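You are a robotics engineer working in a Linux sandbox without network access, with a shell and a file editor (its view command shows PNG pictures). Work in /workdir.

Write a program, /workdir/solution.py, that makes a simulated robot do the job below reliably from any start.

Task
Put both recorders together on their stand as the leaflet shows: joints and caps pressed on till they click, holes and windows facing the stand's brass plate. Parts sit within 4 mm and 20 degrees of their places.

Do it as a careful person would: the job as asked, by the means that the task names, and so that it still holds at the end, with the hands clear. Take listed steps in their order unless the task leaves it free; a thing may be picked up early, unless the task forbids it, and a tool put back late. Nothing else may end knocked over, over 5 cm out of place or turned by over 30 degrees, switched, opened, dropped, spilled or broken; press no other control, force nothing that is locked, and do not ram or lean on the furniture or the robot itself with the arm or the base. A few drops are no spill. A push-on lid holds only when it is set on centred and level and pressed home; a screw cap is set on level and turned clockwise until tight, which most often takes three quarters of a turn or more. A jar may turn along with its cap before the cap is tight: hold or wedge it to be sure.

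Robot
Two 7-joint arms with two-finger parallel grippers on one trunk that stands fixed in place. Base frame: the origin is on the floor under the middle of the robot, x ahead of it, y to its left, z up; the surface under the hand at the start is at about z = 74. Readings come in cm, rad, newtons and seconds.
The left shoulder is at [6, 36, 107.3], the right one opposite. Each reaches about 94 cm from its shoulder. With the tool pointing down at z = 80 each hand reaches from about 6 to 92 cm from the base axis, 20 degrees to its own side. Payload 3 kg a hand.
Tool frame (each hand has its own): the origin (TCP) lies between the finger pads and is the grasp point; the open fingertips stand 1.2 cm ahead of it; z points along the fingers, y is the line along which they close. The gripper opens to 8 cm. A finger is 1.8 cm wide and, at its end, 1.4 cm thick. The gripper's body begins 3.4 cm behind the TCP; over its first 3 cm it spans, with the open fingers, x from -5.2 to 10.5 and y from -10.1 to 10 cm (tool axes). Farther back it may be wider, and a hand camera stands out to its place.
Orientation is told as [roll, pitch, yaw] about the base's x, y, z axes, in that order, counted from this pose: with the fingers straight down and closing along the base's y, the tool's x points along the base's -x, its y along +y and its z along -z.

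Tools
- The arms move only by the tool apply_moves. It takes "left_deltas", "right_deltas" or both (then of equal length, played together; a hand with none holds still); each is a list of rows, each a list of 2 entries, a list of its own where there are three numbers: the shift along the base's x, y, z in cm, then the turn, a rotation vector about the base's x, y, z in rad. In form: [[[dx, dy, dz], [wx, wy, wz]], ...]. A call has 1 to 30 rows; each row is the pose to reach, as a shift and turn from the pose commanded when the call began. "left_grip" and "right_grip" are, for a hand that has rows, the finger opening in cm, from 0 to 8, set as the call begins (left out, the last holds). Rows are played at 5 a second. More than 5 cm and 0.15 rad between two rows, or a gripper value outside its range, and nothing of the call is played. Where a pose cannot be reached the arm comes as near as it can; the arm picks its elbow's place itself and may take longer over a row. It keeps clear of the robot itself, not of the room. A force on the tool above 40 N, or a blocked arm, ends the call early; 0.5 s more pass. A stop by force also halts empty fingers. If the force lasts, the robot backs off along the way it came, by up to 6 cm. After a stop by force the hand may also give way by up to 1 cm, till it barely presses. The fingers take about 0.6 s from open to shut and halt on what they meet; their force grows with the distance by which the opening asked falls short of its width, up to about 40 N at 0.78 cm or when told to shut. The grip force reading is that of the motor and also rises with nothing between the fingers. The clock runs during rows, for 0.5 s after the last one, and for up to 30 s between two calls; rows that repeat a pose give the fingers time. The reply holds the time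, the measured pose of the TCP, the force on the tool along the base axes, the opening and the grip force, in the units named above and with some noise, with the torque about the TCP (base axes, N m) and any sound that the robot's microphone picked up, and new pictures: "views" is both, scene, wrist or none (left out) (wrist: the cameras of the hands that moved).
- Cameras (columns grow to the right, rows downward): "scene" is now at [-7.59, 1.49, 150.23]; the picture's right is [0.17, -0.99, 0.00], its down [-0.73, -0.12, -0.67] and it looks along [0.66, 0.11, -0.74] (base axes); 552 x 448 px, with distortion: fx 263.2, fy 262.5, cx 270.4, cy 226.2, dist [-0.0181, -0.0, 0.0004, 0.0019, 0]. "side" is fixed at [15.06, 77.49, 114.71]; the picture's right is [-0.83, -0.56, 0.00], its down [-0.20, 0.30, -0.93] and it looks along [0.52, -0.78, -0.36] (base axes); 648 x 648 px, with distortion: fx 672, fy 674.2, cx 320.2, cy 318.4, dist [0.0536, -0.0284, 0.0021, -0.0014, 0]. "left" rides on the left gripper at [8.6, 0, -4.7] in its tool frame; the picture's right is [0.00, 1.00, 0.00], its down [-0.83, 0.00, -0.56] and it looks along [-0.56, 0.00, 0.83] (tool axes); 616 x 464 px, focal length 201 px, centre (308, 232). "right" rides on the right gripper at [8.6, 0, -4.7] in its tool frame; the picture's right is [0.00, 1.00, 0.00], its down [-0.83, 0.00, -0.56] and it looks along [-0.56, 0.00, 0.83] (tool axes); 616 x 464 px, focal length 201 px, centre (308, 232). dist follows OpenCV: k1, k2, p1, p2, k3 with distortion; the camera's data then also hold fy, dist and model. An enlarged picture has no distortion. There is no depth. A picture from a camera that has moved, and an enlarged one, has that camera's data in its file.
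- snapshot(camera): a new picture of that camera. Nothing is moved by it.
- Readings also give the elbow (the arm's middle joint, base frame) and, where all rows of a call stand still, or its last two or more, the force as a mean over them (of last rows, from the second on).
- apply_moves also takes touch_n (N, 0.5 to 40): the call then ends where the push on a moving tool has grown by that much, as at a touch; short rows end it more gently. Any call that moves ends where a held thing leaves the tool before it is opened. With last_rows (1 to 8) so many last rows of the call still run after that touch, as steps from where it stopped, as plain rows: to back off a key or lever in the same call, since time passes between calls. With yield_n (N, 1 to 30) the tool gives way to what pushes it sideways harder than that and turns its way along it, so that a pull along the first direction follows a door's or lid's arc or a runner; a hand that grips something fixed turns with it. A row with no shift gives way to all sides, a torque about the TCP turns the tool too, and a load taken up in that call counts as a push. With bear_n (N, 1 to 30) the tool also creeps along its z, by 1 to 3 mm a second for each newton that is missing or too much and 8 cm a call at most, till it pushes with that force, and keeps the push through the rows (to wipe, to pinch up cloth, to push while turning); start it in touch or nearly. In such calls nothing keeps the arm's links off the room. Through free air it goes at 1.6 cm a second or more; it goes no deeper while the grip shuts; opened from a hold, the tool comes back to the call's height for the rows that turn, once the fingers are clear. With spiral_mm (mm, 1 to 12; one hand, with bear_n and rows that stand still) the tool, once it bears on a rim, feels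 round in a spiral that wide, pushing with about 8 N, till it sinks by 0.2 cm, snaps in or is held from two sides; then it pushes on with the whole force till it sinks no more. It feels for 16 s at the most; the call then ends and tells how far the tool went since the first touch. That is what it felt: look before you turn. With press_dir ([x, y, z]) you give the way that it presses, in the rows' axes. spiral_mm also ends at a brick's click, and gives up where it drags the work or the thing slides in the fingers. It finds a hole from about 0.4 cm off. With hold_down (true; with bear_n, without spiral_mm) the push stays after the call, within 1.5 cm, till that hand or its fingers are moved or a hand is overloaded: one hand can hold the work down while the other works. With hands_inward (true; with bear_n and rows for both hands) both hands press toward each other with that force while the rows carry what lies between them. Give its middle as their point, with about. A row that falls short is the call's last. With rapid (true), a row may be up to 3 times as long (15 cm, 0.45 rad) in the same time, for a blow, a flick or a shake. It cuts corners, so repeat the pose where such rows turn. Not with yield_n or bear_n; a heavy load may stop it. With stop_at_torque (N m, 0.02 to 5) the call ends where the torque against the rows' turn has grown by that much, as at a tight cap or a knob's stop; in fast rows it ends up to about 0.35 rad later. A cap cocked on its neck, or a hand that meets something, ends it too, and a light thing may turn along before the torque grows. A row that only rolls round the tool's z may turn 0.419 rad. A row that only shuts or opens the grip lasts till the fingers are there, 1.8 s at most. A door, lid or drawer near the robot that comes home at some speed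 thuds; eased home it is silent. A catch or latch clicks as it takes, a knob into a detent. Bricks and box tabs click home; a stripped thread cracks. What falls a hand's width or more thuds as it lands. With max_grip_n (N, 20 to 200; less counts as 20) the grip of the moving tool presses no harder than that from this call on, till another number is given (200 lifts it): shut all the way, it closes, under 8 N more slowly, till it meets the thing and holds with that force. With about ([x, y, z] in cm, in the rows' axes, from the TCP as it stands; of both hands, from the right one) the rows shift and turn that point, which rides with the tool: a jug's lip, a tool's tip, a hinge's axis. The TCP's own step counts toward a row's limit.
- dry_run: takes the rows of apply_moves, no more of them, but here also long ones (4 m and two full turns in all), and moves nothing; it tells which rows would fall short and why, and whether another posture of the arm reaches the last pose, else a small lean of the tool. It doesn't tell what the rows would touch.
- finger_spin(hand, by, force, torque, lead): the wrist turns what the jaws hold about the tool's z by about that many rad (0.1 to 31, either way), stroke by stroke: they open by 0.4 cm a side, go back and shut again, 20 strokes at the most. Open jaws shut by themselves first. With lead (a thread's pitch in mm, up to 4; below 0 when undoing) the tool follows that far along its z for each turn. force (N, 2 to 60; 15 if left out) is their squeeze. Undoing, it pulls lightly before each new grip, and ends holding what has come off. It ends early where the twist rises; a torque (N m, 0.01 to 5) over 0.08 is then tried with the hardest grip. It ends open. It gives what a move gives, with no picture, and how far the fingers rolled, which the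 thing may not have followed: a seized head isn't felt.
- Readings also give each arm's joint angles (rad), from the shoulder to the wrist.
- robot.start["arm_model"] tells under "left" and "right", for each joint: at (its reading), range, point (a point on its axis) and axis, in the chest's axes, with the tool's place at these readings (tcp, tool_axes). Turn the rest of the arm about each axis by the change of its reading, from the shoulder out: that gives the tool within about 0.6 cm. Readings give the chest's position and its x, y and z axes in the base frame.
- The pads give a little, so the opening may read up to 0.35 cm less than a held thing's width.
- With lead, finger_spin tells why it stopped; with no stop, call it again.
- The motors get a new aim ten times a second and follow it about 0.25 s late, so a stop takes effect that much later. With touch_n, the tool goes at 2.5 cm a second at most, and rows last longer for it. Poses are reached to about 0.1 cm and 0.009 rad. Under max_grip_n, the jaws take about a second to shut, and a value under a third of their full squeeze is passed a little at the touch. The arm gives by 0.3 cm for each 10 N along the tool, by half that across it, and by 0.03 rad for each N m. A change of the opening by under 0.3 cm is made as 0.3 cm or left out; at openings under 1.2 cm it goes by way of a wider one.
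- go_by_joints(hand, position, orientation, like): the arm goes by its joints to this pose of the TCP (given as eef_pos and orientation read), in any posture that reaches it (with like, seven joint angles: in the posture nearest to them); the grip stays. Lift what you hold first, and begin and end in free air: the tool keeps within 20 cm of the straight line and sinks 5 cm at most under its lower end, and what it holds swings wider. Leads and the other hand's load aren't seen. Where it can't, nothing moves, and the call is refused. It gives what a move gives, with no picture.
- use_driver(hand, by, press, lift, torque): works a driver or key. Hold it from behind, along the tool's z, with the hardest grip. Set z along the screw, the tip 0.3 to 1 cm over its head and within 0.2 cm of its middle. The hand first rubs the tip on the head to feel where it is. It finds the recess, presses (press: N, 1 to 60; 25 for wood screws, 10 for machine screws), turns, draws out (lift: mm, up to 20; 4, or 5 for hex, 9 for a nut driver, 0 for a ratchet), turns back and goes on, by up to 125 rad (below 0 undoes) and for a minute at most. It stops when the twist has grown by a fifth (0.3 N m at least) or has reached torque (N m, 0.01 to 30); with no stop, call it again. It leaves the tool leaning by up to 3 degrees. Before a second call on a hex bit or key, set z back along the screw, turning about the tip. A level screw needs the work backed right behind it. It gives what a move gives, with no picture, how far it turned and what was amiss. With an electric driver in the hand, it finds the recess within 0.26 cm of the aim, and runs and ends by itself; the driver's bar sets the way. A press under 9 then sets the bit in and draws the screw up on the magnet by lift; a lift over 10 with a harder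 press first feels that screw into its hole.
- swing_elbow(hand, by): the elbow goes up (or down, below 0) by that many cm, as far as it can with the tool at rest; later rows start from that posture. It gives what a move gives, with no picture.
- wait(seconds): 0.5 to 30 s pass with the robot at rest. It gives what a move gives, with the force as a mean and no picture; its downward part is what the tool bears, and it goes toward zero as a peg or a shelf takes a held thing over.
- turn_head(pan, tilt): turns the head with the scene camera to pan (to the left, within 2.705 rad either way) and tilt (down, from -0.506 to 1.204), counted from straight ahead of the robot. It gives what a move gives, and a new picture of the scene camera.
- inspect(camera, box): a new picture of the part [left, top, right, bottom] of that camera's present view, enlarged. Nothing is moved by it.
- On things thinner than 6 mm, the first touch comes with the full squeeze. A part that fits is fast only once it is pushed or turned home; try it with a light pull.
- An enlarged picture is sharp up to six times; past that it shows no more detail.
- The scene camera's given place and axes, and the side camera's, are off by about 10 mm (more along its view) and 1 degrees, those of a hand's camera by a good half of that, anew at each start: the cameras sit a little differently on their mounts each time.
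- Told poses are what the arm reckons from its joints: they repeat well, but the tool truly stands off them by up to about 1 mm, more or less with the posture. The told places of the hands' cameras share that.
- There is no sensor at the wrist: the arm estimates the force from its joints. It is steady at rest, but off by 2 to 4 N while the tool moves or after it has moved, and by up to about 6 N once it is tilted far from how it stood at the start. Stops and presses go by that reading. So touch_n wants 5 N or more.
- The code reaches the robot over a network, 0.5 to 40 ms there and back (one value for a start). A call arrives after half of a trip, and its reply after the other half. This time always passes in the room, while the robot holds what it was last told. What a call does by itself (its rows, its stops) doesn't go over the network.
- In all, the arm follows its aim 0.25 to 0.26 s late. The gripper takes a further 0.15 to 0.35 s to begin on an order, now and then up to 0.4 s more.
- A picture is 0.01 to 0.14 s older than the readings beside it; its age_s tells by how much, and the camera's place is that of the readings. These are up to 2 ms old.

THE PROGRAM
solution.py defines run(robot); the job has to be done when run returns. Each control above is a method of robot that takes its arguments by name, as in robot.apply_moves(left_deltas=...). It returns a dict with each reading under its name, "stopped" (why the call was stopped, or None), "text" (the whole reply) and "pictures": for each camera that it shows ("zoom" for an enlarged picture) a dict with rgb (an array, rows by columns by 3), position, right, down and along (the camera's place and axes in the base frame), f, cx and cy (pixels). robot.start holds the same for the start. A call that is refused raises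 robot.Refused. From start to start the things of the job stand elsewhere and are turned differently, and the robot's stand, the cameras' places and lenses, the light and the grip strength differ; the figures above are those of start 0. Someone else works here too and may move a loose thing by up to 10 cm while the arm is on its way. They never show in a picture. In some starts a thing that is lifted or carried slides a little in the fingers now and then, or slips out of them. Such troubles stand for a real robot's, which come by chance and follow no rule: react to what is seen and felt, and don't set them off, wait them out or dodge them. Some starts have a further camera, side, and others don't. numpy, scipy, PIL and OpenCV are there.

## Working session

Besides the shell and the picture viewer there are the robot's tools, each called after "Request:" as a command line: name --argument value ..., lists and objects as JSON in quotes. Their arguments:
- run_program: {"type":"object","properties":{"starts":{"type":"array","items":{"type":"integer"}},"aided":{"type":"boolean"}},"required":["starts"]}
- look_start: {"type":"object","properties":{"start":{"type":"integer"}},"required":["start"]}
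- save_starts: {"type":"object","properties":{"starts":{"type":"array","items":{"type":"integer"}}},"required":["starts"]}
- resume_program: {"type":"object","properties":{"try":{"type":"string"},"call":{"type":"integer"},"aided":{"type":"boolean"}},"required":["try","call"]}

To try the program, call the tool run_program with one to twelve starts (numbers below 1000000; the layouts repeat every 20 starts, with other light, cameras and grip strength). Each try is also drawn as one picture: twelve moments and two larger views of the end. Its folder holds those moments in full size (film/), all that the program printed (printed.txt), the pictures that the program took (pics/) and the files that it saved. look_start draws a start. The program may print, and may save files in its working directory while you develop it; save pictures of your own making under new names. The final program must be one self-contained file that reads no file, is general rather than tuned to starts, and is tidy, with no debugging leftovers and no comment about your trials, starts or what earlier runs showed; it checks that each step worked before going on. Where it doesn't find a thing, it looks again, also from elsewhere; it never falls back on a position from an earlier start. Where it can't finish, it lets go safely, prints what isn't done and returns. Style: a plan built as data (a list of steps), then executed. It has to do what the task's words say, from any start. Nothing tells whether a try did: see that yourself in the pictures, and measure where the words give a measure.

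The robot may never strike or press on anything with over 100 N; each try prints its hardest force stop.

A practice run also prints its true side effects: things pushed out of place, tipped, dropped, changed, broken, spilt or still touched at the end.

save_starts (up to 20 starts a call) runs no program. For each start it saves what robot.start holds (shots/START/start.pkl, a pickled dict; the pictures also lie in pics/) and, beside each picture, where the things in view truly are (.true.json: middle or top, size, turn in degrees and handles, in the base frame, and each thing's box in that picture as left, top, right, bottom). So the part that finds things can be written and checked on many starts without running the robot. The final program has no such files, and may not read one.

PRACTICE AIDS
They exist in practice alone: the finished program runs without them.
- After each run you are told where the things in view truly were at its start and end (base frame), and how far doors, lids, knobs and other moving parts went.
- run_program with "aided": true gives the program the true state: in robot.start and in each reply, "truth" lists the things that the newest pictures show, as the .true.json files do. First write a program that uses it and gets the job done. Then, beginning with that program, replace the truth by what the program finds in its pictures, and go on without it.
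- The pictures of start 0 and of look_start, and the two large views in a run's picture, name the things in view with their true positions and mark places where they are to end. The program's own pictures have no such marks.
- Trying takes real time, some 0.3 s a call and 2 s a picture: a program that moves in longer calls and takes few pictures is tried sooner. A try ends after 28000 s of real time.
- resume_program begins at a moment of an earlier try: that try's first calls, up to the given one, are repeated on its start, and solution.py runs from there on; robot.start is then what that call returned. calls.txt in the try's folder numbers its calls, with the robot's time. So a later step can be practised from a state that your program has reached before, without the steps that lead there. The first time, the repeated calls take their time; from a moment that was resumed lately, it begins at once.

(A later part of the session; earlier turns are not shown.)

```bash
cd /workdir; cat src/40_vision.py src/45_search.py
```

```text
# ---------------------------------------------------------------- pictures and edge fitting

def signature(rgb):
    """Log brightness and two log colour ratios."""
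    g = np.log(np.asarray(rgb, np.float32) + 8)
    return np.stack([g.mean(-1), g[..., 0] - g[..., 1], g[..., 2] - g[..., 1]], -1)


class View:
    """A picture without distortion, and where it was taken from."""

    def __init__(self, picture, told, error, white):
        self.rgb = np.asarray(picture["rgb"], np.float32)
        self.f, self.centre = picture["f"], np.array([picture["cx"], picture["cy"]]) - 0.5
        self.told, self.error = told, error     # the camera's pose as reckoned, and what corrects its mount
        self.slack = np.eye(4)                  # what corrects this one picture
        self.white = white                      # the table top's signature in this camera
        self.screens = []                       # obstacles that may hide things, each with its owner

    @property
    def pose(self):
        return self.told @ self.error @ self.slack

    def pixels(self, local):
        return self.f * local[..., :2] / np.maximum(local[..., 2:], 1e-3) + self.centre

    def project(self, points):
        return self.pixels(apply(inv(self.pose), points))

    def inside(self, uv, border=2):
        return ((uv > border) & (uv < np.array(self.rgb.shape[1::-1]) - 1 - border)).all(-1)

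    def colours(self, uv):
        flat = uv.reshape(len(uv), -1, 2).astype(np.float32)
        return cv2.remap(self.rgb, flat, None, cv2.INTER_LINEAR, borderMode=cv2.BORDER_REPLICATE).reshape(*uv.shape[:-1], 3)

    def screened(self, points, owner=None):
        return screened(self.pose[:3, 3], points, [solid for thing, solid in self.screens if thing is not owner])


def screened(eyes, points, solids):
    """Which of the points lie behind one of the solids, these taken as boxes."""
    if not solids or not len(points):
        return np.zeros(len(points), bool)
    back = inv(np.array([P for P, _, _ in solids]))
    half = np.array([half * ([0.85, 0.85, 1] if is_round else 1) for _, half, is_round in solids])[:, None]
    eye = apply(back, np.atleast_2d(eyes))
    ray = apply(back, points) - eye + 1e-9
    enter, leave = ((-half * np.sign(ray) - eye) / ray).max(-1), ((half * np.sign(ray) - eye) / ray).min(-1)
    return ((enter < leave) & (enter > 0) & ((1 - enter) * norm(ray, axis=-1) > 0.05)).any(0)


class Lines:
    """Short lines across a thing's edges in a view, with the evidence for an edge along each."""
    STEPS = np.arange(-24, 25)

    def __init__(self, view, thing, reach):
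        self.view, self.thing = view, thing
        to_camera = inv(view.pose) @ thing.pose
        eye = inv(to_camera)[:3, 3]
        rows = thing.shape.edges(eye, thing.marks)
        self.index = np.flatnonzero(rows[:, 10])
        local = apply(to_camera, rows[self.index, :3])
        self.index = self.index[view.inside(view.pixels(local), 5) & (local[:, 2] > 1)]
        self.index = self.index[~view.screened(apply(thing.pose, rows[self.index, :3]), thing)]
        rows = rows[self.index]
        self.points, self.weight, self.kind = rows[:, :3], rows[:, 10], rows[:, 11]
        if not len(rows):
            return
        local = apply(to_camera, self.points)
        self.start = view.pixels(local)
        along, inward = (view.pixels(apply(to_camera, self.points + 0.01 * rows[:, k:k + 3])) - self.start for k in (3, 6))
        along = unit(along)
        self.normal = along[:, ::-1] * [1, -1]
        self.normal *= -np.sign((self.normal * inward).sum(1, keepdims=True) + 1e-12)
        scale = view.f / local[:, 2]
        self.step = np.maximum(0.5, reach * scale / 20)
        self.size = self.step / scale
        sideways = np.linspace(-1, 1, 5) * np.clip(0.09 * scale, 1, 6)[:, None]
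        uv = (self.start[:, None, None] + (self.step[:, None] * self.STEPS)[..., None, None] * self.normal[:, None, None]
              + sideways[:, None, :, None] * along[:, None, None])
        rgb = view.colours(uv).mean(2)
        slope = gaussian_filter1d(rgb, 1.5, axis=1, order=1, mode="nearest") * 3.8
        grey = slope.mean(-1)
        self.strength = (np.hypot(grey, 2.5 * norm(slope - grey[..., None], axis=-1))
                         / (rgb.mean(-1).mean(1, keepdims=True) + 40))
        within = signature(rgb[:, np.maximum(np.arange(len(self.STEPS)) - 4, 0)])
        expected = self.palette(to_camera, eye)[rows[:, 9].astype(int)][:, None]
        mismatch = np.nan_to_num((((within - expected) / [0.5, 0.09, 0.09]) ** 2).sum(-1), nan=1.0)
        s = self.strength
        peak = np.pad((s[:, 1:-1] >= s[:, :-2]) & (s[:, 1:-1] > s[:, 2:]), ((0, 0), (1, 1)))
        self.evidence = peak * s ** 2 / (s ** 2 + 0.07 ** 2) * (0.25 + 0.75 * np.exp(-mismatch / 2))
        below, above = np.roll(s, 1, 1), np.roll(s, -1, 1)
        self.place = self.STEPS + peak * np.clip((above - below) / (2 * (2 * s - above - below) + 1e-9), -0.5, 0.5)

    def palette(self, to_camera, eye):
        """The thing's colours as this picture shows them."""
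        samples = self.thing.shape.samples
        uv = self.view.pixels(apply(to_camera, samples[:, :3]))
        good = self.view.inside(uv) & ((unit(eye - samples[:, :3]) * samples[:, 3:6]).sum(1) > 0.4)
        good[good] = ~self.view.screened(apply(self.thing.pose, samples[good, :3]), self.thing)
        palette = np.full((HOLLOW + 1, 3), np.nan)
        for colour in np.unique(samples[good, 6]).astype(int):
            palette[colour] = np.median(signature(self.view.colours(uv[good & (samples[:, 6] == colour)])), 0)
        return palette

    def linearised(self):
        """Where the edges now lie along the lines (in steps), and how that changes with thing and camera."""
        view = self.view
        to_camera = inv(view.pose) @ self.thing.pose
        local = apply(to_camera, self.points)
        place = ((view.pixels(local) - self.start) * self.normal).sum(1) / self.step
        g = np.c_[self.normal, -(self.normal * local[:, :2]).sum(1) / local[:, 2]] * (view.f / local[:, 2] / self.step)[:, None]
        own = g @ to_camera[:3, :3]
        turn = np.cross(self.points - self.thing.pivot * Z, own)
        if isinstance(self.thing, Part):
            turn[self.kind != MARK, 2] = 0
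        return place, np.c_[own, turn], -np.c_[g, np.cross(local, g)]

    def matched(self, place, width):
        """For each line, the offset to the edge that most likely belongs to it, and the trust in it."""
        offset = self.place - place[:, None]
        likely = self.evidence * np.exp(-0.5 * (offset / width[:, None]) ** 2)
        best = likely.argmax(1)[:, None]
        return np.take_along_axis(offset, best, 1)[:, 0], np.take_along_axis(likely, best, 1)[:, 0]

    def tally(self):
        """For each kind of edge, how many of the lines bear it out, and how many there are."""
        trust = self.matched(self.linearised()[0], np.maximum(2.5, 0.035 / self.size))[1]
        borne = trust > np.where(self.kind == FLANK, 0.14, 0.2)     # glossy flanks mirror their surroundings
        return np.array([np.bincount(self.kind.astype(int), counts, 3) for counts in (borne, np.ones(len(borne)))])

    def agreement(self, places, width):
        """The summed evidence for each of many sets of edge places."""
        table = gaussian_filter1d(self.evidence, width, axis=1, mode="constant") * width * 2.5
        column = np.clip(np.rint(places).astype(int) - self.STEPS[0], 0, len(self.STEPS) - 1)
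        return np.minimum(table, 1)[np.arange(len(table)), column] @ self.weight


def fit(pairs, doubts, reaches=(0.6, 0.25, 0.1), mounts=(0, 0), slack=(0.12, 0.002)):
    """Moves things and cameras till the edges agree in all (view, thing) pairs; returns the covariance.

    doubts tells how far off each thing may be, along and about its own axes; mounts tells the same for
    each camera's mount, and slack for each of several views."""
    errors = {id(view.error): (view.error, mounts) for view, _ in pairs}
    errors.update({id(view.slack): (view.slack, slack if len(dict(pairs)) > 1 else (0, 0)) for view, _ in pairs})
    blocks = {key: slice(6 * k, 6 * k + 6) for k, key in enumerate([*doubts, *errors])}
    doubt = np.concatenate([*doubts.values(), *(np.repeat(size, 3) for _, size in errors.values())]) + 1e-6
    total = np.zeros(len(doubt))

    def system(lines):
        place, by_thing, by_camera = lines.linearised()
        J = np.zeros((len(place), len(doubt)))
        J[:, blocks[lines.thing]] = by_thing
        J[:, blocks[id(lines.view.error)]] = J[:, blocks[id(lines.view.slack)]] = by_camera
        return place, J

    def advance(step):
        total[:] += step
        for thing in doubts:
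            thing.pose = thing.pose @ shift(z=thing.pivot) @ twist(step[blocks[thing]]) @ shift(z=-thing.pivot)
        for key, (error, _) in errors.items():
            error[:] = error @ twist(step[blocks[key]])

    def best_of_trials(found):
        rng, step = np.random.default_rng(0), np.zeros(len(doubt))
        linear = [(lines, system(lines)[1]) for lines in found]
        for spread, width in ((1.2, 3.0), (1.0, 2.0), (0.4, 1.5), (0.15, 1.2)):
            for block in blocks.values():
                touched = [(lines, J) for lines, J in linear if J[:, block].any()]
                if touched and doubt[block].max() > 0.03:
                    trials = np.tile(step, (500, 1))
                    varied = rng.random((499, 6)) < rng.uniform(0.15, 1, (499, 1))
                    trials[1:, block] += rng.normal(0, spread, (499, 6)) * doubt[block] * varied
                    score = sum(lines.agreement(trials @ J.T, width) for lines, J in touched)
                    step = trials[np.argmax(score - 0.5 * (((total + trials) / doubt) ** 2).sum(1))]
        return step

    for reach in reaches:
        found = [lines for lines in (Lines(view, thing, reach) for view, thing in pairs) if len(lines.points)]
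        if reach > 0.3:
            advance(best_of_trials(found))
        for width in (5, 3.5, 2.5, 2):
            H, b = np.diag(doubt ** -2.0), -total / doubt ** 2
            for lines in found:
                place, J = system(lines)
                offset, trust = lines.matched(place, np.maximum(width, 0.025 / lines.size))
                noise = np.hypot(0.02 / lines.size, np.maximum(0.4 / lines.step, 0.5))
                w = trust * lines.weight / noise ** 2 / max(1, len(place) / 60)
                H, b = H + J.T @ (J * w[:, None]), b + J.T @ (w * offset)
            advance(np.linalg.solve(H, b))
    for thing in doubts:
        thing.tally = sum((lines.tally() for lines in found if lines.thing is thing), np.zeros((2, 3)))
    return inv(H)


def fit_camera_to_fingers(pairs):
    """Corrects the error that the views share: by the dark pads on their pale fingers, then by their edges."""
    across, along = np.arange(-2.16, 2.2, 0.12), np.arange(-3.2, 3.2, 0.16)
    shifts = np.array(list(product(across, across, along)))
    contrast = -0.02 * (shifts ** 2).sum(1)
    for view, fingers in pairs:
        samples = fingers.shape.samples
        local = apply(inv(view.told) @ fingers.pose, samples[:, :3])
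        for part in np.array_split(np.arange(len(shifts)), 4):
            level = signature(view.colours(view.pixels(local - shifts[part, None])))[..., 0]
            contrast[part] += level[:, samples[:, 6] == PALE].mean(1) - level[:, samples[:, 6] == BLACK].mean(1)
    pairs[0][0].error[:] = pose(p=shifts[contrast.argmax()])
    for reaches in ((0.4, 0.25), (0.15, 0.1)):
        fit(pairs, {fingers: np.zeros(6) for _, fingers in pairs}, reaches, mounts=(0.15, 0.008), slack=(0, 0))
    return min(fingers.support for _, fingers in pairs) > 0.65


# ---------------------------------------------------------------- finding things by their colours

# Signatures of the materials against the table top: (colours that look so, mean, spread).
TONES = [([PALE], (-0.05, 0, 0), (0.3, 0.012, 0.016)), ([PALE], (-0.6, 0, -0.005), (0.3, 0.016, 0.022)),
         ([SLATE], (-0.8, -0.052, 0.076), (0.3, 0.018, 0.022)), ([BLACK], (-1.4, 0.005, 0.035), (0.25, 0.025, 0.035)),
         ([CORK], (-0.6, 0.195, -0.3), (0.3, 0.035, 0.045)), ([BRASS], (-0.6, 0.21, -0.65), (0.3, 0.04, 0.15)),
         ([WOOD], (-0.95, 0.27, -0.19), (0.22, 0.05, 0.055)), ([CREAM], (-0.2, 0.04, -0.093), (0.35, 0.016, 0.026)),
         ([BROWN], (-1.3, 0.28, -0.1), (0.28, 0.08, 0.04)),
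         ([BROWN, WOOD], (-0.8, 0.14, -0.06), (0.25, 0.04, 0.035)),
         ([BROWN, HOLLOW], (-2.3, 0.33, -0.13), (0.4, 0.16, 0.08)),
         ([CREAM, HOLLOW], (-1.05, 0.05, -0.115), (0.3, 0.022, 0.035))]
SPOTS = np.array(list(product(np.arange(22, 98, 0.7), np.arange(-66, 66, 0.7), [TABLE + 2])))


class Scan(View):
    """A view in which things can be looked for by their colours."""

    def table_tone(self):
        uv = self.project(SPOTS[(SPOTS[:, 0] < 80) & (abs(SPOTS[:, 1]) < 50)] - 2 * Z)
        tones = signature(self.colours(uv[self.inside(uv)]))
        return np.median(tones[tones[:, 0] > np.percentile(tones[:, 0], 70) - 0.35], 0)

    @cached_property
    def maps(self):
        """A map for each colour: from -1 (not that colour) to 1, and 0 where unknown."""
        tones = cv2.split(signature(cv2.GaussianBlur(self.rgb, (0, 0), 0.8)))
        like, total = np.zeros((HOLLOW + 1,) + tones[0].shape, np.float32), 0.002
        for colours, means, spreads in TONES:
            off = sum(((tone - float(white + mean)) / spread) ** 2
                      for tone, white, mean, spread in zip(tones, self.white, means, spreads))
            one = cv2.pow(1 + off / 8, -5)
            like[colours] += one
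            total += one
        maps = np.pad(np.clip(3 * like / total - 1, -1, 1), ((0, 0), (1, 1), (1, 1)))
        for owner, solid in self.screens:
            if owner is None:
                maps[:, self.outline(solid)] = 0
        return maps

    def outline(self, solid):
        P, half, is_round = solid
        ring = rot(2, np.arange(12) * np.pi / 6)[:, :2, 0] if is_round else list(product((-1, 1), repeat=2))
        local = apply(inv(self.pose) @ P, np.array([(x, y, z) for x, y in ring for z in (-1, 1)]) * (half + 0.15))
        mask = np.zeros(np.add(self.rgb.shape[:2], 2), np.uint8)
        if local[:, 2].min() > 0.5:
            cv2.fillConvexPoly(mask, cv2.convexHull(np.int32(self.pixels(local) + 1.5)), 1)
        return mask > 0

    def account_for(self, thing):
        """Keeps the colours of a thing that is found from counting for another."""
        if not any(owner is thing for owner, _ in self.screens):
            self.screens += [(thing, solid) for solid in thing.solids()]
        for mask in map(self.outline, thing.solids()):
            if isinstance(thing, Part):
                self.maps[:, mask] = 0
            else:
                for colour in (BROWN, HOLLOW):
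                    self.maps[colour, mask] = np.minimum(self.maps[colour, mask], 0.3)

    def lookup(self, maps, colours, local):
        uv = np.clip(self.pixels(local) + 1.5, 0, np.array(maps.shape[:0:-1]) - 1).astype(np.int32)
        return maps[colours, uv[..., 1], uv[..., 0]]

    def nearby(self, colours, width, points):
        """The share of these colours within about width cm of each point, or -1 out of sight."""
        local = apply(inv(self.pose), points)
        size = int(width * self.f / norm(local, axis=1).min()) | 1
        share = cv2.blur(np.float32(self.maps[list(colours)].max(0) > 0), (size, size))
        return np.where(self.inside(self.pixels(local)), self.lookup(share[None], 0, local), -1)

    def score(self, samples, poses, least=0.0):
        """For each pose, the summed agreement of the samples that face the camera, and their summed weight."""
        to_camera, samples = np.float32(inv(self.pose) @ poses), np.float32(samples)
        local = apply(to_camera, samples[:, :3])
        eyes = -(to_camera[:, None, :3, 3] @ to_camera[:, :3, :3])[:, 0]
        facing = eyes @ samples[:, 3:6].T - (samples[:, :3] * samples[:, 3:6]).sum(1)
        facing = np.maximum(0, facing / norm(eyes - samples[:, :3].mean(0), axis=1, keepdims=True) - least)
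        match = self.lookup(self.maps, samples[:, 6].astype(int), local)
        return (facing * match).sum(1), (facing * (match != 0)).sum(1)


def colour_rating(thing, scans, poses, samples=None):
    """How well the thing's colours agree with the scans at each pose; without samples, the poses are alike."""
    in_sight = [samples] * len(scans)
    if samples is None:
        samples = thing.shape.samples
        in_sight = [samples[~thing.shape.hidden(samples[:, :3], at(inv(poses[0]), scan.pose[:3, 3]))] for scan in scans]
    match, weight = np.sum([scan.score(part, poses) for scan, part in zip(scans, in_sight)], 0)
    return match / (0.7 * weight + 0.06 * len(samples) * min(2, len(scans)))


def resting_poses(thing, scans, spots, rng):
    """Groups of poses in which the thing may rest at those of the spots that show its colours."""
    loose = isinstance(thing, Part)
    colours = np.bincount(thing.shape.samples[:, 6].astype(int))
    own = np.flatnonzero(colours > 0.1 * colours.sum()) if loose else [colours.argmax()]
    shares = np.array([scan.nearby(own, 2 if loose else 7, spots) for scan in scans])
    share = np.maximum(shares, 0).sum(0) / np.maximum(1, (shares >= 0).sum(0))
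    on_table = np.max([scan.nearby((PALE, SLATE), 16, spots) for scan in scans], 0) > 0.15
    seeds = rng.permutation(spots[(share > 0.3) & on_table] * [1, 1, 0])[:700 if loose else 400]
    turns = spin(np.arange(24) * np.pi / 12)
    groups = [turns @ shift(z=TABLE)]
    if loose:
        groups = [np.concatenate([turns @ frame(X, Z, (-thing.pivot, 0, TABLE + thing.radius + lift))
                                  for lift in (0.2, 1.2)]),
                  np.array([P for lift in (0, 0.6, STAND_TOP)
                            for P in (shift(z=TABLE + lift), frame(-Z, X, Z * (TABLE + lift + thing.length)))])]
    return [(pose(p=seeds)[:, None] @ group).reshape(-1, 4, 4) for group in groups]


def promising(thing, scans, poses, count, rng):
    """The best few of the poses, each unlike the others and nudged till its colours agree best."""
    if not len(poses):
        return []
    loose = isinstance(thing, Part)
    few = rng.permutation(thing.shape.samples)[:90 if loose else None]
    scores = np.concatenate([colour_rating(thing, scans, part, few) for part in np.array_split(poses, len(poses) // 2000 + 1)])
    middles, pointers = at(poses, thing.pivot * Z), poses[:, :3, 2 if loose else 0]
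    spread = [0.4, 0.4, 0.4, 0.12 + 0.3 / thing.pivot, 0.12 + 0.3 / thing.pivot, 0] if loose else [1, 1, 0, 0, 0, 0.15]
    found = []
    while len(found) < count and scores.max() > -9:
        best = scores.argmax()
        P = poses[best] @ shift(z=thing.pivot)
        scores[(norm(middles - middles[best], axis=1) < (2.5 if loose else 8))
               & (pointers @ pointers[best] > (0.6 if loose else 0.9))] = -9
        for scale in (1, 0.8, 0.6, 0.4, 0.3, 0.2):
            steps = np.vstack([np.zeros(6), rng.normal(0, scale, (100, 6)) * spread])
            trials = P @ pose(Rotation.from_rotvec(steps[:, 3:]).as_matrix(), steps[:, :3]) @ shift(z=-thing.pivot)
            P = P @ twist(steps[np.argsort(-colour_rating(thing, scans, trials))[:6]].mean(0))
        found.append(P @ shift(z=-thing.pivot))
    return found


def doubt_of(thing, cm):
    """A doubt in the thing's pose that moves its ends by about that many cm."""
    if isinstance(thing, Part):
        return cm * np.array([1, 1, 1, 1 / thing.pivot, 1 / thing.pivot, 0.5 * thing.marks])
    return cm * np.array([1, 1, 0, 0, 0, 0.1])


def settle(thing, scans, candidates):
    """Gives the thing the pose at which colours and edges agree best; tells whether that is convincing."""
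    def use(slacks):
        for scan, slack in zip(scans, slacks):
            scan.slack = slack

    rated, before = [], [scan.slack for scan in scans]
    for P in candidates:
        thing.pose = P
        use(slacks := np.array(before))
        fit([(scan, thing) for scan in scans], {thing: doubt_of(thing, 0.22)}, (0.5, 0.25))
        colour = colour_rating(thing, scans, thing.pose[None])[0]
        rated.append((colour + 1.5 * thing.support, colour, thing.pose, thing.tally, slacks))
    if not rated:
        return False
    _, colour, thing.pose, thing.tally, slacks = max(rated, key=lambda entry: entry[0])
    convincing = colour > 0.35 and thing.support > 0.7
    use(slacks if convincing and isinstance(thing, Part) and len(scans) < 4 else before)
    return convincing


def search(thing, scans, spots, rng, more=()):
    """Looks for the thing at the spots and at the further poses."""
    candidates = [P for poses, count in zip(resting_poses(thing, scans, spots, rng), (7, 3))
                  for P in promising(thing, scans, poses, count, rng)]
    candidates.sort(key=lambda P: -colour_rating(thing, scans, P[None])[0])
    return settle(thing, scans, [*candidates[:4], *more])


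def find_marks(part, scans):
    """Turns the part about its axis to where its holes or its window show; tells whether they do."""
    marks, turns = part.shape.marks, part.pose @ spin(np.arange(120) * np.pi / 60)
    ratings = []
    for colour in np.unique(marks[:, 6]):
        samples = marks[marks[:, 6] == colour]
        match, weight = np.sum([scan.score(samples, turns, 0.4) for scan in scans], 0)
        ratings.append(match / (weight + 0.06 * len(samples)))
    rating = gaussian_filter1d(np.min(ratings, 0), 1.0, mode="wrap")
    before = part.pose
    part.pose, part.marks = turns[rating.argmax()], True
    fit([(scan, part) for scan in scans], {part: doubt_of(part, 0.1)}, (0.25, 0.1))
    borne, seen = part.tally[:, MARK]
    if rating.max() < 0.1 or borne < 0.6 * seen + 2:
        part.pose, part.marks = before, False
    return part.marks
```

```bash
cd /workdir; cat src/30_room.py; cat dev/spy.py dev/mk.sh dev/ff.sh dev/ed.py; cat dev/f4.py; wc -l dev/fake.py
```

```text
# ---------------------------------------------------------------- obstacles and paths

def grid(xs, ys, zs, radius):
    return [(x, y, z, radius) for x in xs for y in ys for z in zs]


# Balls (x, y, z, radius) that cover the links, each in the frame of its link.
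LINK_BALLS = [
    np.array([(0, 0, 10, 7), (0, 0, 19, 6.5), (4, 0, 26, 6.5), (8.2, 5, 31.6, 6.7), (8.2, -5, 31.6, 6.7)]),
    np.array([(0, 0, -29, 6.5), (0, 0, -23, 6.3), (0, 3.5, -18, 5.6), (0, 7, -13, 4.8), (0, 8.5, -7, 5),
              (0, 8, 0, 5.8), (0, 3.5, 0, 5.8)]),
    np.array([(0, -1, 0, 5.4), (-4.4, 0, 0, 5.4), (-8.8, 0, -4.5, 5), (-8.8, 0, 0, 5), (-8.8, 0, 4, 4.8)])]
HAND_BALLS = np.array(
    grid([0], np.linspace(-8.3, 8.3, 11), [-5.2], 2.0)
    + grid([-1.2, 1.2], np.linspace(-8.3, 8.3, 8), [-5.6, -8.6], 2.1)
    + grid([-1.6, 1.6], [-1.6, 1.6], [-12.3], 2.9) + grid([0], [-7, 7], [-12.5], 3.0)
    + grid([-4.2], [-0.6, 0.6], [-5.5, -7.4], 1.6) + [(9.0, 0, -5.4, 2.7), (6.2, 0, -7.6, 1.7), (4, 0, -9, 1.7)])
FINGER_BALLS = np.array(grid([-0.62, 0, 0.62], [0.3, 1.1], [-0.5, 0.2, 0.87], 0.3)
                        + [(0, 1.3, -1.6, 1.0), (0, 1.6, -2.7, 1.25)])
JOINT_SWEEP = np.array([70, 70, 50, 50, 25, 28, 12.0])   # how far a radian of each joint may carry the hand
SKIN = 4.0


def carried(P, balls):
    """The balls as they stand when their frame is at the poses P."""
    centres = apply(P, balls[:, :3])
    return np.concatenate([centres, np.broadcast_to(balls[:, 3:], centres.shape[:-1] + (1,))], -1)


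def finger_balls(gap):
    one = FINGER_BALLS + [0, gap / 2, 0, 0]
    return np.vstack([one, one * [1, -1, 1, 1]])


def hand_balls(gap, padding=0.0):
    return np.vstack([finger_balls(gap), HAND_BALLS + [0, 0, 0, padding]])


def link_balls(kin, links):
    return np.concatenate([carried(P, balls * [1, kin.sense, 1, 1]) for P, balls in zip(links, LINK_BALLS)], -2)


def box(P, size):
    """An obstacle: a box about the origin of P."""
    return P, np.array(size, float) / 2, False


def drum(P, radius, low, high):
    """An obstacle: a cylinder on the z axis of P."""
    return P @ shift(z=(low + high) / 2), np.array([radius, radius, (high - low) / 2]), True


def clearance(balls, solids, others=None):
    """For each set of balls, the least distance (up to SKIN) to the solids and the other balls."""
    flat = balls.reshape(-1, 4)
    least = np.full(len(flat), SKIN)
    lows, highs = (flat[:, :3] - flat[:, 3:] - SKIN).T.copy(), (flat[:, :3] + flat[:, 3:] + SKIN).T.copy()

    def within(low, high):
        near = np.flatnonzero(lows[2] < high[2])
        for k in (1, 0, 2):
            near = near[(lows[k, near] < high[k]) & (highs[k, near] > low[k])]
        return near

    for P, half, is_round in solids:
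        span = abs(P[:3, :3]) @ half
        near = within(P[:3, 3] - span, P[:3, 3] + span)
        if len(near):
            local = abs((flat[near, :3] - P[:3, 3]) @ P[:3, :3])
            if is_round:
                local[:, :2] = np.hypot(local[:, 0], local[:, 1])[:, None] * [1, 0]
            d = local - half
            distance = norm(np.maximum(d, 0), axis=1) + np.minimum(d.max(1), 0)
            least[near] = np.minimum(least[near], distance - flat[near, 3])
    if others is not None:
        near = within((others[:, :3] - others[:, 3:]).min(0), (others[:, :3] + others[:, 3:]).max(0))
        for part in np.array_split(near, len(near) // 20000 + 1):
            if len(part):
                distance = (cdist(flat[part, :3], others[:, :3]) - others[:, 3]).min(1)
                least[part] = np.minimum(least[part], distance - flat[part, 3])
    return least.reshape(balls.shape[:-1]).min(-1)


class Space:
    """What one arm, with its hand and load (balls in the tool frame), has to keep clear of."""

    def __init__(self, kin, load, solids, others):
        self.kin, self.load, self.solids, self.others = kin, load, solids, others
        self.post = [drum(pose(p=kin.shoulder), 11, -40, 7)]

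    def at_tool(self, P):
        return clearance(carried(P, self.load), self.solids, self.others)

    def of_links(self, q):
        """Clearance of the links, which count as 1 cm thicker, and of the hand from its own arm."""
        links = self.kin.links(q)
        arm = link_balls(self.kin, links)
        hand = carried(links[3], self.load[::3])
        own = norm(hand[..., None, :3] - arm[..., None, :10, :3], axis=-1) - hand[..., None, 3] - arm[..., None, :10, 3]
        return np.minimum.reduce([clearance(arm, self.solids, self.others) - 1.0, own.min((-1, -2)),
                                  clearance(np.concatenate([hand, arm[..., 9:, :]], -2), self.post)])

    def at(self, q):
        return np.minimum(self.at_tool(self.kin.tool(q)), self.of_links(q))

    def path(self, start, goal, zone, rng, margin=2.0):
        """Postures to pass on a free way from start to goal, or None: trees grow from both till they meet.
        The tool stays between the two corners of the zone, as far as the ends allow."""
        kin, ends = self.kin, np.array([start, goal])
        end_room, tips = self.at(ends), kin.tool(ends)[:, :3, 3]
        low, high = np.minimum(zone[0], tips.min(0) - 4), np.maximum(zone[1], tips.max(0) + 4)

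        def free(a, b, count=None):
            q = np.linspace(a, b, count or int(np.max(abs(b - a) @ JOINT_SWEEP, initial=0) / 2) + 3)
            away, tip = abs(q[..., None, :] - ends) @ JOINT_SWEEP, kin.tool(q)[..., :3, 3]
            clear = self.at(q) >= np.minimum(margin, (end_room - 0.25 + 0.05 * away).min(-1))
            return (clear & ((tip > low) & (tip < high)).all(-1)).all(0)

        def joined(a, b):
            return free(a, b, 12) and free(a, b)

        def branch(tree, k):
            return [] if k < 0 else [tree[k, :7], *branch(tree, int(tree[k, 7]))]

        if joined(start, goal):
            return [goal]
        trees, scale = [np.r_[q, -1][None] for q in ends], np.sqrt(JOINT_SWEEP)     # rows: posture, parent
        for turn in range(120):
            tree, other = trees[turn % 2], trees[1 - turn % 2]
            if turn < 2:
                P = kin.tool(tree[0, :7])
                lifts = np.array([7 * Z, 16 * Z, -8 * P[:3, 2], 10 * Z - 12 * P[:3, 2], 8 * Z - 15 * X])
                near, new = np.zeros(5, int), kin.follow(tree[[0] * 5, :7], moved(P, lifts))[0]
            else:
                t = rng.random((20, 1))
                aims = start * t + goal * (1 - t) + rng.normal(0, 0.8, (20, 7)) - [0, 0.4, 0, 0, 0, 0, 0]
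                near = cdist(aims * scale, tree[:, :7] * scale).argmin(1)
                way = aims - tree[near, :7]
                new = tree[near, :7] + way * rng.uniform(10, 70, (20, 1)) / (abs(way) @ JOINT_SWEEP)[:, None]
            good = (kin.room(new) > 0.06) & free(tree[near, :7], new, 4)
            if good.any():
                good[good] = free(tree[near[good], :7], new[good])
            tree = trees[turn % 2] = np.vstack([tree, np.c_[new, near][good]])
            apart = cdist(new[good] * scale, other[:, :7] * scale)
            for k in np.argsort(apart.min(1))[:4]:
                if joined(new[good][k], other[apart[k].argmin(), :7]):
                    way = branch(tree, len(tree) - good.sum() + k)[::-1] + branch(other, apart[k].argmin())
                    way, stops = way[::-1 if turn % 2 else 1], [0]
                    while (here := stops[-1]) < len(way) - 1:
                        stops.append(next(n for n in range(len(way) - 1, here, -1)
                                          if n == here + 1 or joined(way[here], way[n])))
                    return [way[n] for n in stops[1:]]
        return None



# ======== development spy
import sys as _sys, os as _os
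_NAMES={'cream body':'cream body joint','cream head':'cream head joint','brown body':'brown body joint','brown head':'brown head joint','brown foot':'brown foot joint','cream cap':'cream mouthpiece cap','brown cap':'brown mouthpiece cap','stand':'recorder stand','sopranino board':'sopranino parts board','descant board':'descant parts board'}
_S=dict(n=0,truth={},pics=[],cell=None,depth=0,log=open('log.txt','w'),t0=_time.process_time())
def _say(*a):
    c=_S['cell']; print('%4d %6.1f c%5.1f'%(_S['n'],c.reading['clock'] if c else 0,_time.process_time()-_S['t0']),' '*_S['depth'],*a,file=_S['log'],flush=True)
_print=print
def print(*a,**k):
    if 'file' not in k: _say('>>>',*a,*([[f.name for f in _tb.extract_tb(_sys.exc_info()[2]) if f.name[0]!='_'][1:]] if _sys.exc_info()[0] else []))
    _print(*a,**k)
def _err(th):
    t=_S['truth'].get(_NAMES.get(th.name))
    if th.pose is None: return 'None'
    if not t: return '%s'%np.round(th.middle,1)
    d=th.middle-t['centre']
    if not isinstance(th,Part): return 'err %s yaw %.1f'%(np.round(d[:2],2),np.degrees(wrap(np.arctan2(th.pose[1,0],th.pose[0,0])-np.radians(t['yaw']))))
    tilt=np.degrees(angle_between(th.pose[:3,2],Z)); s='err %s tilt %.0f/%d'%(np.round(d,2),tilt,t['tilt'])
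    if tilt<25 and th.keyed: s+=' yaw %.0f'%np.degrees(wrap(np.arctan2(th.pose[1,0],th.pose[0,0])+np.pi/2-np.radians(t['yaw'])))
    return s+(' age %d'%(_S['n']-t['n']) if _S['n']-t['n']>6 else '')
def _tal(th): return ' '.join('%d/%d'%(a,b) for a,b in th.tally.T)
_call=Cell.call
def _c(self,tool,**k):
    _S['cell']=self; _S['n']+=1
    try: r=_call(self,tool,**k)
    except self.robot.Refused as e: _say('REFUSED',tool,str(e)[:60],k.get('hand')); _S.setdefault('ref',[]).append((_S['n'],k,[(a.kin,a.q,a.gap) for a in self.arms])); dump('ref',[(n,k,[x[1:] for x in v]) for n,k,v in _S['ref']]); _S['n']-=1; raise
    for t in r.get('truth') or []:
        o=_S['truth'].get(t['name']); th=[x for x in self.things if _NAMES[x.name]==t['name']]; held=bool(th) and th[0].bearer in self.arms
        if o and th and not held and not o.get('held') and norm(np.subtract(o['centre'],t['centre']))>.4: _say('! MOVED',t['name'],o['centre'],'at',o['n'],'->',t['centre'],t['tilt'])
        _S['truth'][t['name']]=dict(t,n=_S['n'],held=held)
    for a in self.arms:
        if a.held and _NAMES[a.held.name] in _S['truth']: _S['truth'][_NAMES[a.held.name]]['held']=True
    heard=[l for l in r['text'].split('\n') if 'heard' in l or 'short' in l]
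    if (r.get('stopped') or heard) and not (_S.get('press') and (heard==['heard: snap'] or 'as much as was asked' in str(r['stopped']))): _say('!',tool,str(r.get('stopped'))[:110],*[h[:120] for h in heard])
    if _S.get('press'): a=_S['press']; _S['curve'].append('%.2f:%.0f'%(a.pose[2,3]-_S['seat'][2],(a.force-_S['f0'])[2])+('(%.2f)'%norm((a.pose[:3,3]-_S['seat'])[:2]) if not _S['curve'] else '')+'S'*bool(r['stopped'])+'!'*('snap' in r['text']))
    return r
Cell.call=_c
_pic=Arm.picture
def _p(self,box):
    s=_pic(self,box); s.n=_S['n']; c=self.cell
    _S['pics'].append(dict(n=s.n,arm=self.name,f=s.f,centre=s.centre,told=s.told,error=s.error.copy(),white=s.white,tool=self.pose,gap=self.gap,screens=[(o.name if o else None,b) for o,b in s.screens],
        things={t.name:(t.pose,t.marks,getattr(t.bearer,'name',None)) for t in c.things},truth={k:v for k,v in _S['truth'].items()},stack=[f.name for f in _tb.extract_stack() if not f.name.startswith('_')][-5:]))
    return s
Arm.picture=_p
def _spy(name,before=None,after=None,owner=None):
    o=getattr(owner,name) if owner else globals()[name]
    def _w(*a,**k):
        if before: _say(name,before(*a,**k))
        _S['depth']+=bool(before)
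        try: r=o(*a,**k)
        finally: _S['depth']-=bool(before)
        if after: _say(name+':',after(r,*a,**k))
        return r
    setattr(owner,name,_w) if owner else globals().__setitem__(name,_w)
def _g(g): return 'z%.1f t%.0f a%.0f s%.1f'%(g[2,3],np.degrees(np.arcsin(-np.clip(g[2,2],-1,1))),np.degrees(np.arctan2(-g[1,2],-g[0,2])),np.hypot(*g[:2,3]))+(' ENDS' if held_by_ends(g) else '')
_ns=lambda scans:[getattr(s,'n',None) for s in scans]
_spy('shut_in',None,lambda r,c,p,e:'%s %s'%(r,p.name))
_spy('carry_out',lambda c,s:s.part.upper())
_spy('take',lambda a,p,g:(a.name,_g(g)),lambda r,a,p,g:'gap %.2f want %.2f'%(a.gap,p.width_at(g)-.15))
_spy('hand_over',lambda *a:''); _spy('push_home',lambda *a:''); _spy('set_down',lambda *a:''); _spy('mount',lambda a,st,pl,po,t:(a.name,'any turn'*t))
_spy('recognised',None,lambda r,t:'%s %s %s %s'%(bool(r),t.name,_tal(t),_err(t)))
_spy('check_hold',None,lambda r,a,*m:'slid %.2f %s'%(r,_g(inv(a.held.local))))
_spy('settle',None,lambda r,t,sc,*a:'%s %s %s %s col %.2f %s'%(bool(r),t.name,_ns(sc),_tal(t),colour_rating(t,sc,t.pose[None])[0] if t.pose is not None else 0,_err(t)))
_spy('find_marks',None,lambda r,p,sc:'%s %s %s %s'%(bool(r),_ns(sc),_tal(p),_err(p)))
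_spy('measure',None,lambda r,sc,p,b,j:'%s %s'%(r is not None and np.sqrt(np.linalg.eigvalsh(r)),_ns(sc)))
_spy('misfit',None,lambda r,p,g:'aside %.2f height %.2f lean %.3f turn %.2f'%r)
_spy('watch_stand',None,None,Cell)
_spy('examine',lambda c,p,*g:p.name,None,Cell); _spy('survey',lambda c,w,*a:w.name,None,Cell)
_spy('get_bearings',lambda c:'',lambda r,c:''.join('\n      %s %s %s'%(t.name,_err(t),_tal(t)) for t in c.things),Cell)
_press=press
def press(arm,seat,*a):
    e=(_err(arm.held) if arm.held else 'PUSH')+' off %.2f'%norm((arm.pose-seat)[:2,3]); _S.update(press=arm,seat=seat[:3,3],f0=arm.force,curve=[])
    try: return _press(arm,seat,*a)
    finally: _S['press']=None; _say('press',arm.held and arm.held.name,e,'|',*_S['curve'])
_run=run
def run(robot):
    for t in robot.start.get('truth') or []: _S['truth'][t['name']]=dict(t,n=0)
    try: _run(robot)
    except Exception: _say(_tb.format_exc()); raise
    finally: dump('pics',_S['pics']); _say('end rss',__import__('resource').getrusage(0).ru_maxrss//1024)
#!/bin/sh
# mk.sh X.py [last module]: experiment build
cd /workdir; cat $(ls src/[0-9]*.py | awk -v m="src/${2:-99}" '$0<m') dev/log.py dev/$1 > solution.py
#!/bin/sh
cd /workdir/dev; export OMP_NUM_THREADS=1; a=${1:-0}
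timeout 570 python3 ${2:-f4.py} $(seq $a $((a+9))) > /tmp/f1.txt 2>&1 & timeout 570 python3 ${2:-f4.py} $(seq $((a+10)) $((a+19))) > /tmp/f2.txt 2>&1; wait; cat /tmp/f1.txt /tmp/f2.txt | cut -c1-260
def sub(f,a,b,n=1):
    import glob
    f=glob.glob('/workdir/src/%s*'%f)[0] if not f.startswith('/') else f
    s=open(f).read(); assert a in s,(f,a); open(f,'w').write(s.replace(a,b,n))
from fake import *
import traceback,re
def synth(n):
    rng=np.random.default_rng(n); c=setup(n%20,rng)
    if n>=20:
        d=np.array([rng.uniform(59,77),rng.uniform(-10,10),74])-c.middle
        for t in c.things: t.pose=moved(t.pose,d)
        c.stand.pose=c.stand.pose@spin(rng.uniform(0,7))
        x,y,_=c.middle=c.middle+d; c.room=c.furniture(74-BRUSH,x+16.3,y-63,y+75)
    c.rng=rng
    return c
VIEW=[]
omj=lib.measure_joint
def mj(h,step,sight,res):
    sc=omj(h,step,sight,res); w=[s.pose[:3,3]-sight[0] for s in sc[1:]]
    el=[np.degrees(np.arcsin(unit(v)[2])) for v in w]; sep=np.degrees(angle_between(*[v*[1,1,0] for v in w[:2]]))
    hid=[int(screened(s.pose[:3,3],sight[:1]+1.8*unit(v),h.cell.solids()+h.other.screens())[0]) for s,v in zip(sc[1:],w)]
    if max(el)>45 or not 15<sep<165 or max(map(norm,w))>42 or any(hid): LOG.append('VIEW el %s sep %d d %s hid %s'%(np.round(el),sep,np.round([norm(v) for v in w]),hid))
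    return sc
lib.measure_joint=mj
if __name__=='__main__':
  for n in map(int,sys.argv[1:]):
    c=synth(n); T=time.time(); out=[]
    for k,part in enumerate(c.parts):
      LOG.clear()
      if not part.cradled: lib.lay_ready(c,part,PLAN[:k])
      if LOG: out.append(' READY SETD %s %s'%(part.name,LOG))
    for st,part in zip(PLAN,c.parts):
      LOG.clear(); t0=time.time()
      try: lib.carry_out(c,st)
      except Trouble as e: out.append('  !! %s'%e); part.bearer=None; part.pose=c.site(st)[1]; part.pass_to(c.stand)
      if len(LOG)>2 or time.time()-t0>8: out.append('  %-10s '%part.name+', '.join(l if l[:4]!='take' else l[:6]+'E'*('ENDS' in l) for l in LOG)+' t %.1f'%(time.time()-t0))
    print('layout',n,np.round(c.middle[:2]),'yaw %d'%np.degrees(np.arctan2(c.stand.pose[1,0],c.stand.pose[0,0])),'calls',c.robot.n,'t %d'%(time.time()-T),*[o for o in out if re.search('VIEW|!!|SETD|mount, mount|mount.*mount.*mount',o)],flush=True)
  import collections; print(collections.Counter(map(float,TAKES)))
  print('carry: min x',np.percentile([c[:,0].min() for c in CARRY],[0,2,5,10,25]).round(),'max z',np.percentile([c[:,2].max() for c in CARRY],[50,75,90,95,98,100]).round(),'|y|',np.percentile([abs(c[:,1]).max() for c in CARRY],[50,90,98,100]).round())
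54 dev/fake.py
```

```bash
cd /workdir/dev; cat c9.py c10.py | cut -c1-260; cat fake.py | cut -c1-260; cat br.py sl.py | cut -c1-220; ls /workdir /workdir/tries 2>/dev/null | head -60; df -h /workdir | tail -1
```

```text
from c3 import *
import c8
def calibrate(R,extra,slack,fd):
    errs={a:[p['error'] for p in R.pics.values() if p['arm']==a and 'overview' in p['stack']][0].copy() for a in ('left','right')}
    ov=[n for n,p in R.pics.items() if 'get_bearings' in p['stack'] and 'overview' in p['stack']][-4:]
    first=min(n for n in R.pics if n>ov[-1]); R.state(first); fixtures=[R.stand,*R.boards]
    fingers=[]; scans=[]
    for n,p in R.pics.items():
        if 'look_at_fingers' in p['stack']:
            v=R.scan(n); v.error=errs[p['arm']]; v.screens=[]; f=make_fingers(p['gap']); f.pose=p['tool']; fingers.append((v,f))
    for n in ov+extra: v=R.scan(n); v.error=errs[R.pics[n]['arm']]; scans.append(v)
    doubts={t:doubt_of(t,.4) for t in fixtures}; doubts.update({t:np.repeat(fd,3) for _,t in fingers})
    fit(fingers+list(product(scans,fixtures)),doubts,(1.6,1.2,.8,.8,.4,.2),mounts=(.2,.012),slack=slack)
    return errs,norm(R.stand.middle[:2]-R.pics[first]['truth'][NAMES['stand']]['centre'][:2]),min(t.support for t in fixtures)
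allr=[]
for r in sys.argv[1:]:
    R=Run(r); t0=R.pics[max(n for n,p in R.pics.items() if 'get_bearings' in p['stack'])]['truth'][NAMES['stand']]['centre']
    same=lambda p:norm(np.subtract(p['truth'][NAMES['stand']]['centre'],t0))<.15
    parked=[next((n for n,p in R.pics.items() if p['arm']==a and 'make_way' in p['stack'] and same(p)),None) for a in ('left','right')]
    if None in parked: continue
    V=[calibrate(R,[],(0,0),[.04,.001]),calibrate(R,parked,(0,0),[.04,.001]),calibrate(R,parked,(.04,.002),[0,0]),calibrate(R,parked,(.05,.004),[0,0])]
    row=[]
    for a in ('left','right'):
        S=c8.systems(R,a); out=[]
        for errs,_,_ in V:
            res=c8.resid(np.zeros(16),S,errs[a]); out+=[np.sqrt(np.mean(np.concatenate([x for x,s in zip(res,S) if s['fingers']==f])**2)) for f in (False,True)]
        row.append(out)
    row=np.mean(row,0); allr.append(np.r_[row,[v[1] for v in V]])
    print(r[-3:],row[::2].round(2),row[1::2].round(2),np.round([v[1] for v in V],2),np.round([v[2] for v in V],2),flush=True)
m=np.mean(allr,0); print(m[:8:2],m[1:8:2],m[8:])
"""systematic errors over all runs; per-view slack is marginalised"""
from c8 import *
def lin(s,e):
    def r(x):
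        W=s['world']
        if s['fingers']:
            L=apply(inv(s['tool']),W); L[:,1]+=np.sign(L[:,1])*x[21]*(abs(L[:,2])<2); W=apply(s['tool']@twist(x[15:21]),L)
        else: c=W.mean(0); W=apply(pose(rot(2,x[14]),[x[12],x[13],x[22]]),W-c)+c
        A=s['tool']@twist(x[6:12]*(not s['fingers']))@inv(s['tool'])
        L=apply(inv(A@s['told']@e@twist(x[:6])),W); u=L[:,:2]/L[:,2:]; u=u*(1+x[23]+x[24]*(u**2).sum(1,keepdims=True))
        return (((u*s['f']+s['c'])-s['uv'])*s['normal']).sum(1)*s['w']
    r0=r(np.zeros(25)); return r0,np.array([(r(1e-4*v)-r0)/1e-4 for v in np.eye(25)]).T
runs=[Run(os.path.basename(d)) for d in sorted(glob.glob('/workdir/runs/02[56]_*'))]
D=[[[(s['fingers'],*lin(s,R.err(a))) for s in systems(R,a)] for a in ('left','right')] for R in runs]
def go(sl,free,perf=0):
    gp=np.array([.3]*3+[.02]*3+[.2,.3,.02,.03])*np.isin(np.arange(10),free)+1e-7
    Hg=np.diag(gp**-2.); bg=np.zeros(10); ll=2*np.log(gp).sum()
    for run in D:
        pri=np.r_[([.6]*3+[.012]*3+[perf+1e-7])*2,.04,.04,.006]; n=len(pri); H=np.zeros((n+10,n+10)); H[:n,:n]=np.diag(pri**-2.); b=np.zeros(n+10); ll+=2*np.log(pri).sum()
        for k,arm in enumerate(run):
            for fin,r0,J in arm:
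                Js=J[:,6:12]*np.repeat(sl,3); M=np.eye(6)+Js.T@Js; A=np.zeros((len(r0),n+11)); A[:,7*k:7*k+6]=J[:,:6]; A[:,7*k+6]=J[:,23]; A[:,14:17]=J[:,12:15]; A[:,n:n+10]=J[:,15:]; A[:,-1]=r0
                G=A.T@A-(A.T@Js)@np.linalg.solve(M,Js.T@A); H+=G[:-1,:-1]; b+=G[:-1,-1]; ll+=G[-1,-1]+np.linalg.slogdet(M)[1]
        K=inv(H[:n,:n]); Hg+=H[n:,n:]-H[n:,:n]@K@H[:n,n:]; bg+=b[n:]-H[n:,:n]@K@b[:n]; ll+=-b[:n]@K@b[:n]+np.linalg.slogdet(H[:n,:n])[1]
    x=-np.linalg.solve(Hg,bg); ll+=bg@x+np.linalg.slogdet(Hg)[1]
    print(sl,perf,'-2ll %.0f'%ll,'fingers',x[:3].round(3),np.degrees(x[3:6]).round(2),'gap %.3f z %.3f f %.2f%% k %.2f%%'%(x[6],x[7],100*x[8],100*x[9]))
for sl in ((.03,.001),(.05,.001),(.07,.001),(.05,.0005),(.05,.002),(.03,.002),(.05,.003)): go(sl,range(10))
for free in ([],[7],[8],[0,1,2],[0,1,2,7],range(8),[7,8]): go((.05,.0015),free)
for pf in (.001,.002,.004): go((.05,.0015),range(10),pf)
"""planning only: kinematic fake robot, truth in place of vision"""
from sv import *
import lib
sys.path.insert(0,'/workdir'); import os; os.chdir('/workdir')
from truth import truth
class Fake:
    class Refused(Exception): pass
    def __init__(s,n):
        s.start=pickle.load(open(f'/workdir/shots/{n}/start.pkl','rb')); s.r={k:v for k,v in s.start.items() if k!='pictures'}; s.n=0; s.worst=9
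    def set(s,h,P,q): s.r=dict(s.r); s.r[h+'_eef_pos']=P[:3,3].tolist(); s.r[h+'_orientation']=to_angles(P); s.r[h+'_joint angles']=list(q); s.n+=1; return s.r
    def go_by_joints(s,hand,position,orientation,like):
        arm=[a for a in s.cell.arms if a.name==hand][0]
        if arm.held: CARRY.append(arm.kin.tool(np.linspace(arm.q,like,12))[:,:3,3]-s.cell.middle)
        return s.set(hand,from_angles(position,orientation),like)
    def apply_moves(s,**k):
        arm=[a for a in s.cell.arms if a.name+'_deltas' in k][0]; d=k[arm.name+'_deltas'][-1]; P=arm.pose; P=pose(twist([0,0,0,*d[1]])[:3,:3]@P[:3,:3],P[:3,3]+d[0])
        q,ok=arm.kin.follow(arm.q,P)
        if not ok[0]: print('   glide fails')
        r=s.set(arm.name,P,q[0])
        if arm.name+'_grip' in k:
            g=k[arm.name+'_grip']
            if g==0: p=min((p for p in s.cell.parts if p.bearer is not s.cell.stand),key=lambda p:norm(p.middle-P[:3,3])-.5*p.length*(norm(np.cross(p.pose[:3,2],p.middle-P[:3,3]))<1)); g=p.width_at(inv(p.pose)@P)-.15
            r[arm.name+'_finger_gap']=g
        return r
LOG=[]; CARRY=[]; TAKES=[]
def nofit(pairs,doubts,*a,**k):
    for t in doubts: t.tally=np.full((2,3),50.)
    return np.eye(12)*1e-8
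def nopress(arm,seat,step,*a): arm.glide(seat); return step.clicks
lib.fit=nofit; lib.press=nopress; Arm.look=lambda a,*b,**k:type('S',(),dict(pose=a.pose@a.mount))()
def noexamine(c,part,*goal): part.marks=part.keyed; return [1]
Cell.examine=noexamine; Cell.watch_stand=lambda c,a:None
def gdesc(g): return 'z%.1f t%.0f a%.0f s%.1f'%(g[2,3],np.degrees(np.arcsin(-np.clip(g[2,2],-1,1))),np.degrees(np.arctan2(-g[1,2],-g[0,2])),np.hypot(*g[:2,3]))+(' ENDS' if held_by_ends(g) else '')
def spy(name,f):
    o=getattr(lib,name)
    def w(*a): LOG.append(f(*a)); return o(*a)
    setattr(lib,name,w)
spy('take',lambda a,p,g:TAKES.append(round(np.hypot(*g[:2,3]),1)) or 'take %s %s'%(a.name[0],gdesc(g))); spy('set_down',lambda a:'SETDOWN'); spy('mount',lambda a,st,pl,po,t:'mount'+'*'*(t and a.held.keyed))
def setup(n,rng=None):
    c=Cell(Fake(n)); c.robot.cell=c; tr=truth(n)
    for th in c.things: th.pose=true_pose(th,tr[NAMES[th.name]])
    x,y,_=c.middle=np.mean([b.middle for b in c.boards],0); c.room=c.furniture(74-BRUSH,x+16.3,y-63,y+75)
    for a in c.arms: a.park()
    if rng: c.parts[3].pose=c.parts[3].pose@spin(rng.uniform(0,7))
    return c
if __name__=='__main__':
  for n in map(int,sys.argv[1:]):
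    c=setup(n%20,np.random.default_rng(n)); print('layout',n)
    for st,part in zip(PLAN,c.parts):
      LOG.clear(); t0=time.time()
      try: lib.carry_out(c,st)
      except Trouble as e: print('  !!',e); part.bearer=None; part.pose=c.site(st)[1]; part.pass_to(c.stand)
      if len(LOG)>2 or time.time()-t0>5: print('  %-10s'%part.name,', '.join(LOG),' t %.1f'%(time.time()-t0),flush=True)
    print('  calls',c.robot.n)
"""brief: the notable lines of run logs"""
import sys,glob,re
for pat in sys.argv[1:]:
  for d in sorted(glob.glob('/workdir/runs/'+pat+'*')):
    try: L=open(d+'/log.txt').read().split('\n')
    except OSError: continue
    print('==',d.split('/')[-1],L[-2][:40])
    for l in L:
        m=re.search(r'err \[([^\]]*)\]',l); e=max(abs(float(x)) for x in m.group(1).split()) if m else 0
        s=re.search(r'slid ([\d.]+)',l)
        if 'settle: False stand' in l and ',' not in l: continue
        if 'press' in l and '!' in l: continue
        if ('>>>' in l and 'sits on' not in l) or ' ! ' in l or ': False' in l and 'find_marks' not in l and 'shut_in' not in l or 'shut_in: True' in l or 'REFUSED' in l or (e>.45 and 'age' not in l and 'settle: True' no
            print(re.sub(r'\s+[\d.]+ c\s*[\d.]+\s+',' ',l)[:230])
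"""holds: grasp, gap, slides, outcome"""
import sys,glob,re,collections
import numpy as np
gaps=collections.defaultdict(list)
for pat in sys.argv[1:]:
  for d in sorted(glob.glob('/workdir/runs/'+pat+'*')):
    cur=None; out=[]; step=''; G=[]
    for l in open(d+'/log.txt'):
        if m:=re.search(r'recognised: \w+ (\w+ \w+)',l): step=m.group(1) if cur is None or len(cur)<2 else step
        if m:=re.search(r"take \('(\w)\w+', '(.*)'\)",l): cur=[l[:4].strip()+' '+m.group(2)]; out.append(cur)
        elif m:=re.search(r'take: gap (\S+) want (\S+)',l): G.append(float(m.group(1))-float(m.group(2))); cur.append('%s dg %.2f'%(step,G[-1]))
        elif (m:=re.search(r'slid (\S+) (.*)',l)) and float(m.group(1))>.3: cur.append('@%s SLID %s %s'%(l[:4].strip(),m.group(1),m.group(2)))
        elif 'slipped' in l: cur.append('@%s OUT'%l[:4].strip())
    print(d[-12:],len(out),'holds, dg %.2f'%np.median(G),*['\n    '+' | '.join(c) for c in out if len(c)>2])
/workdir:
__pycache__
dev
pics
runs
shots
solution.py
src
start0
truth.py
/dev/vda        252G  4.9G   77G   6% /
```

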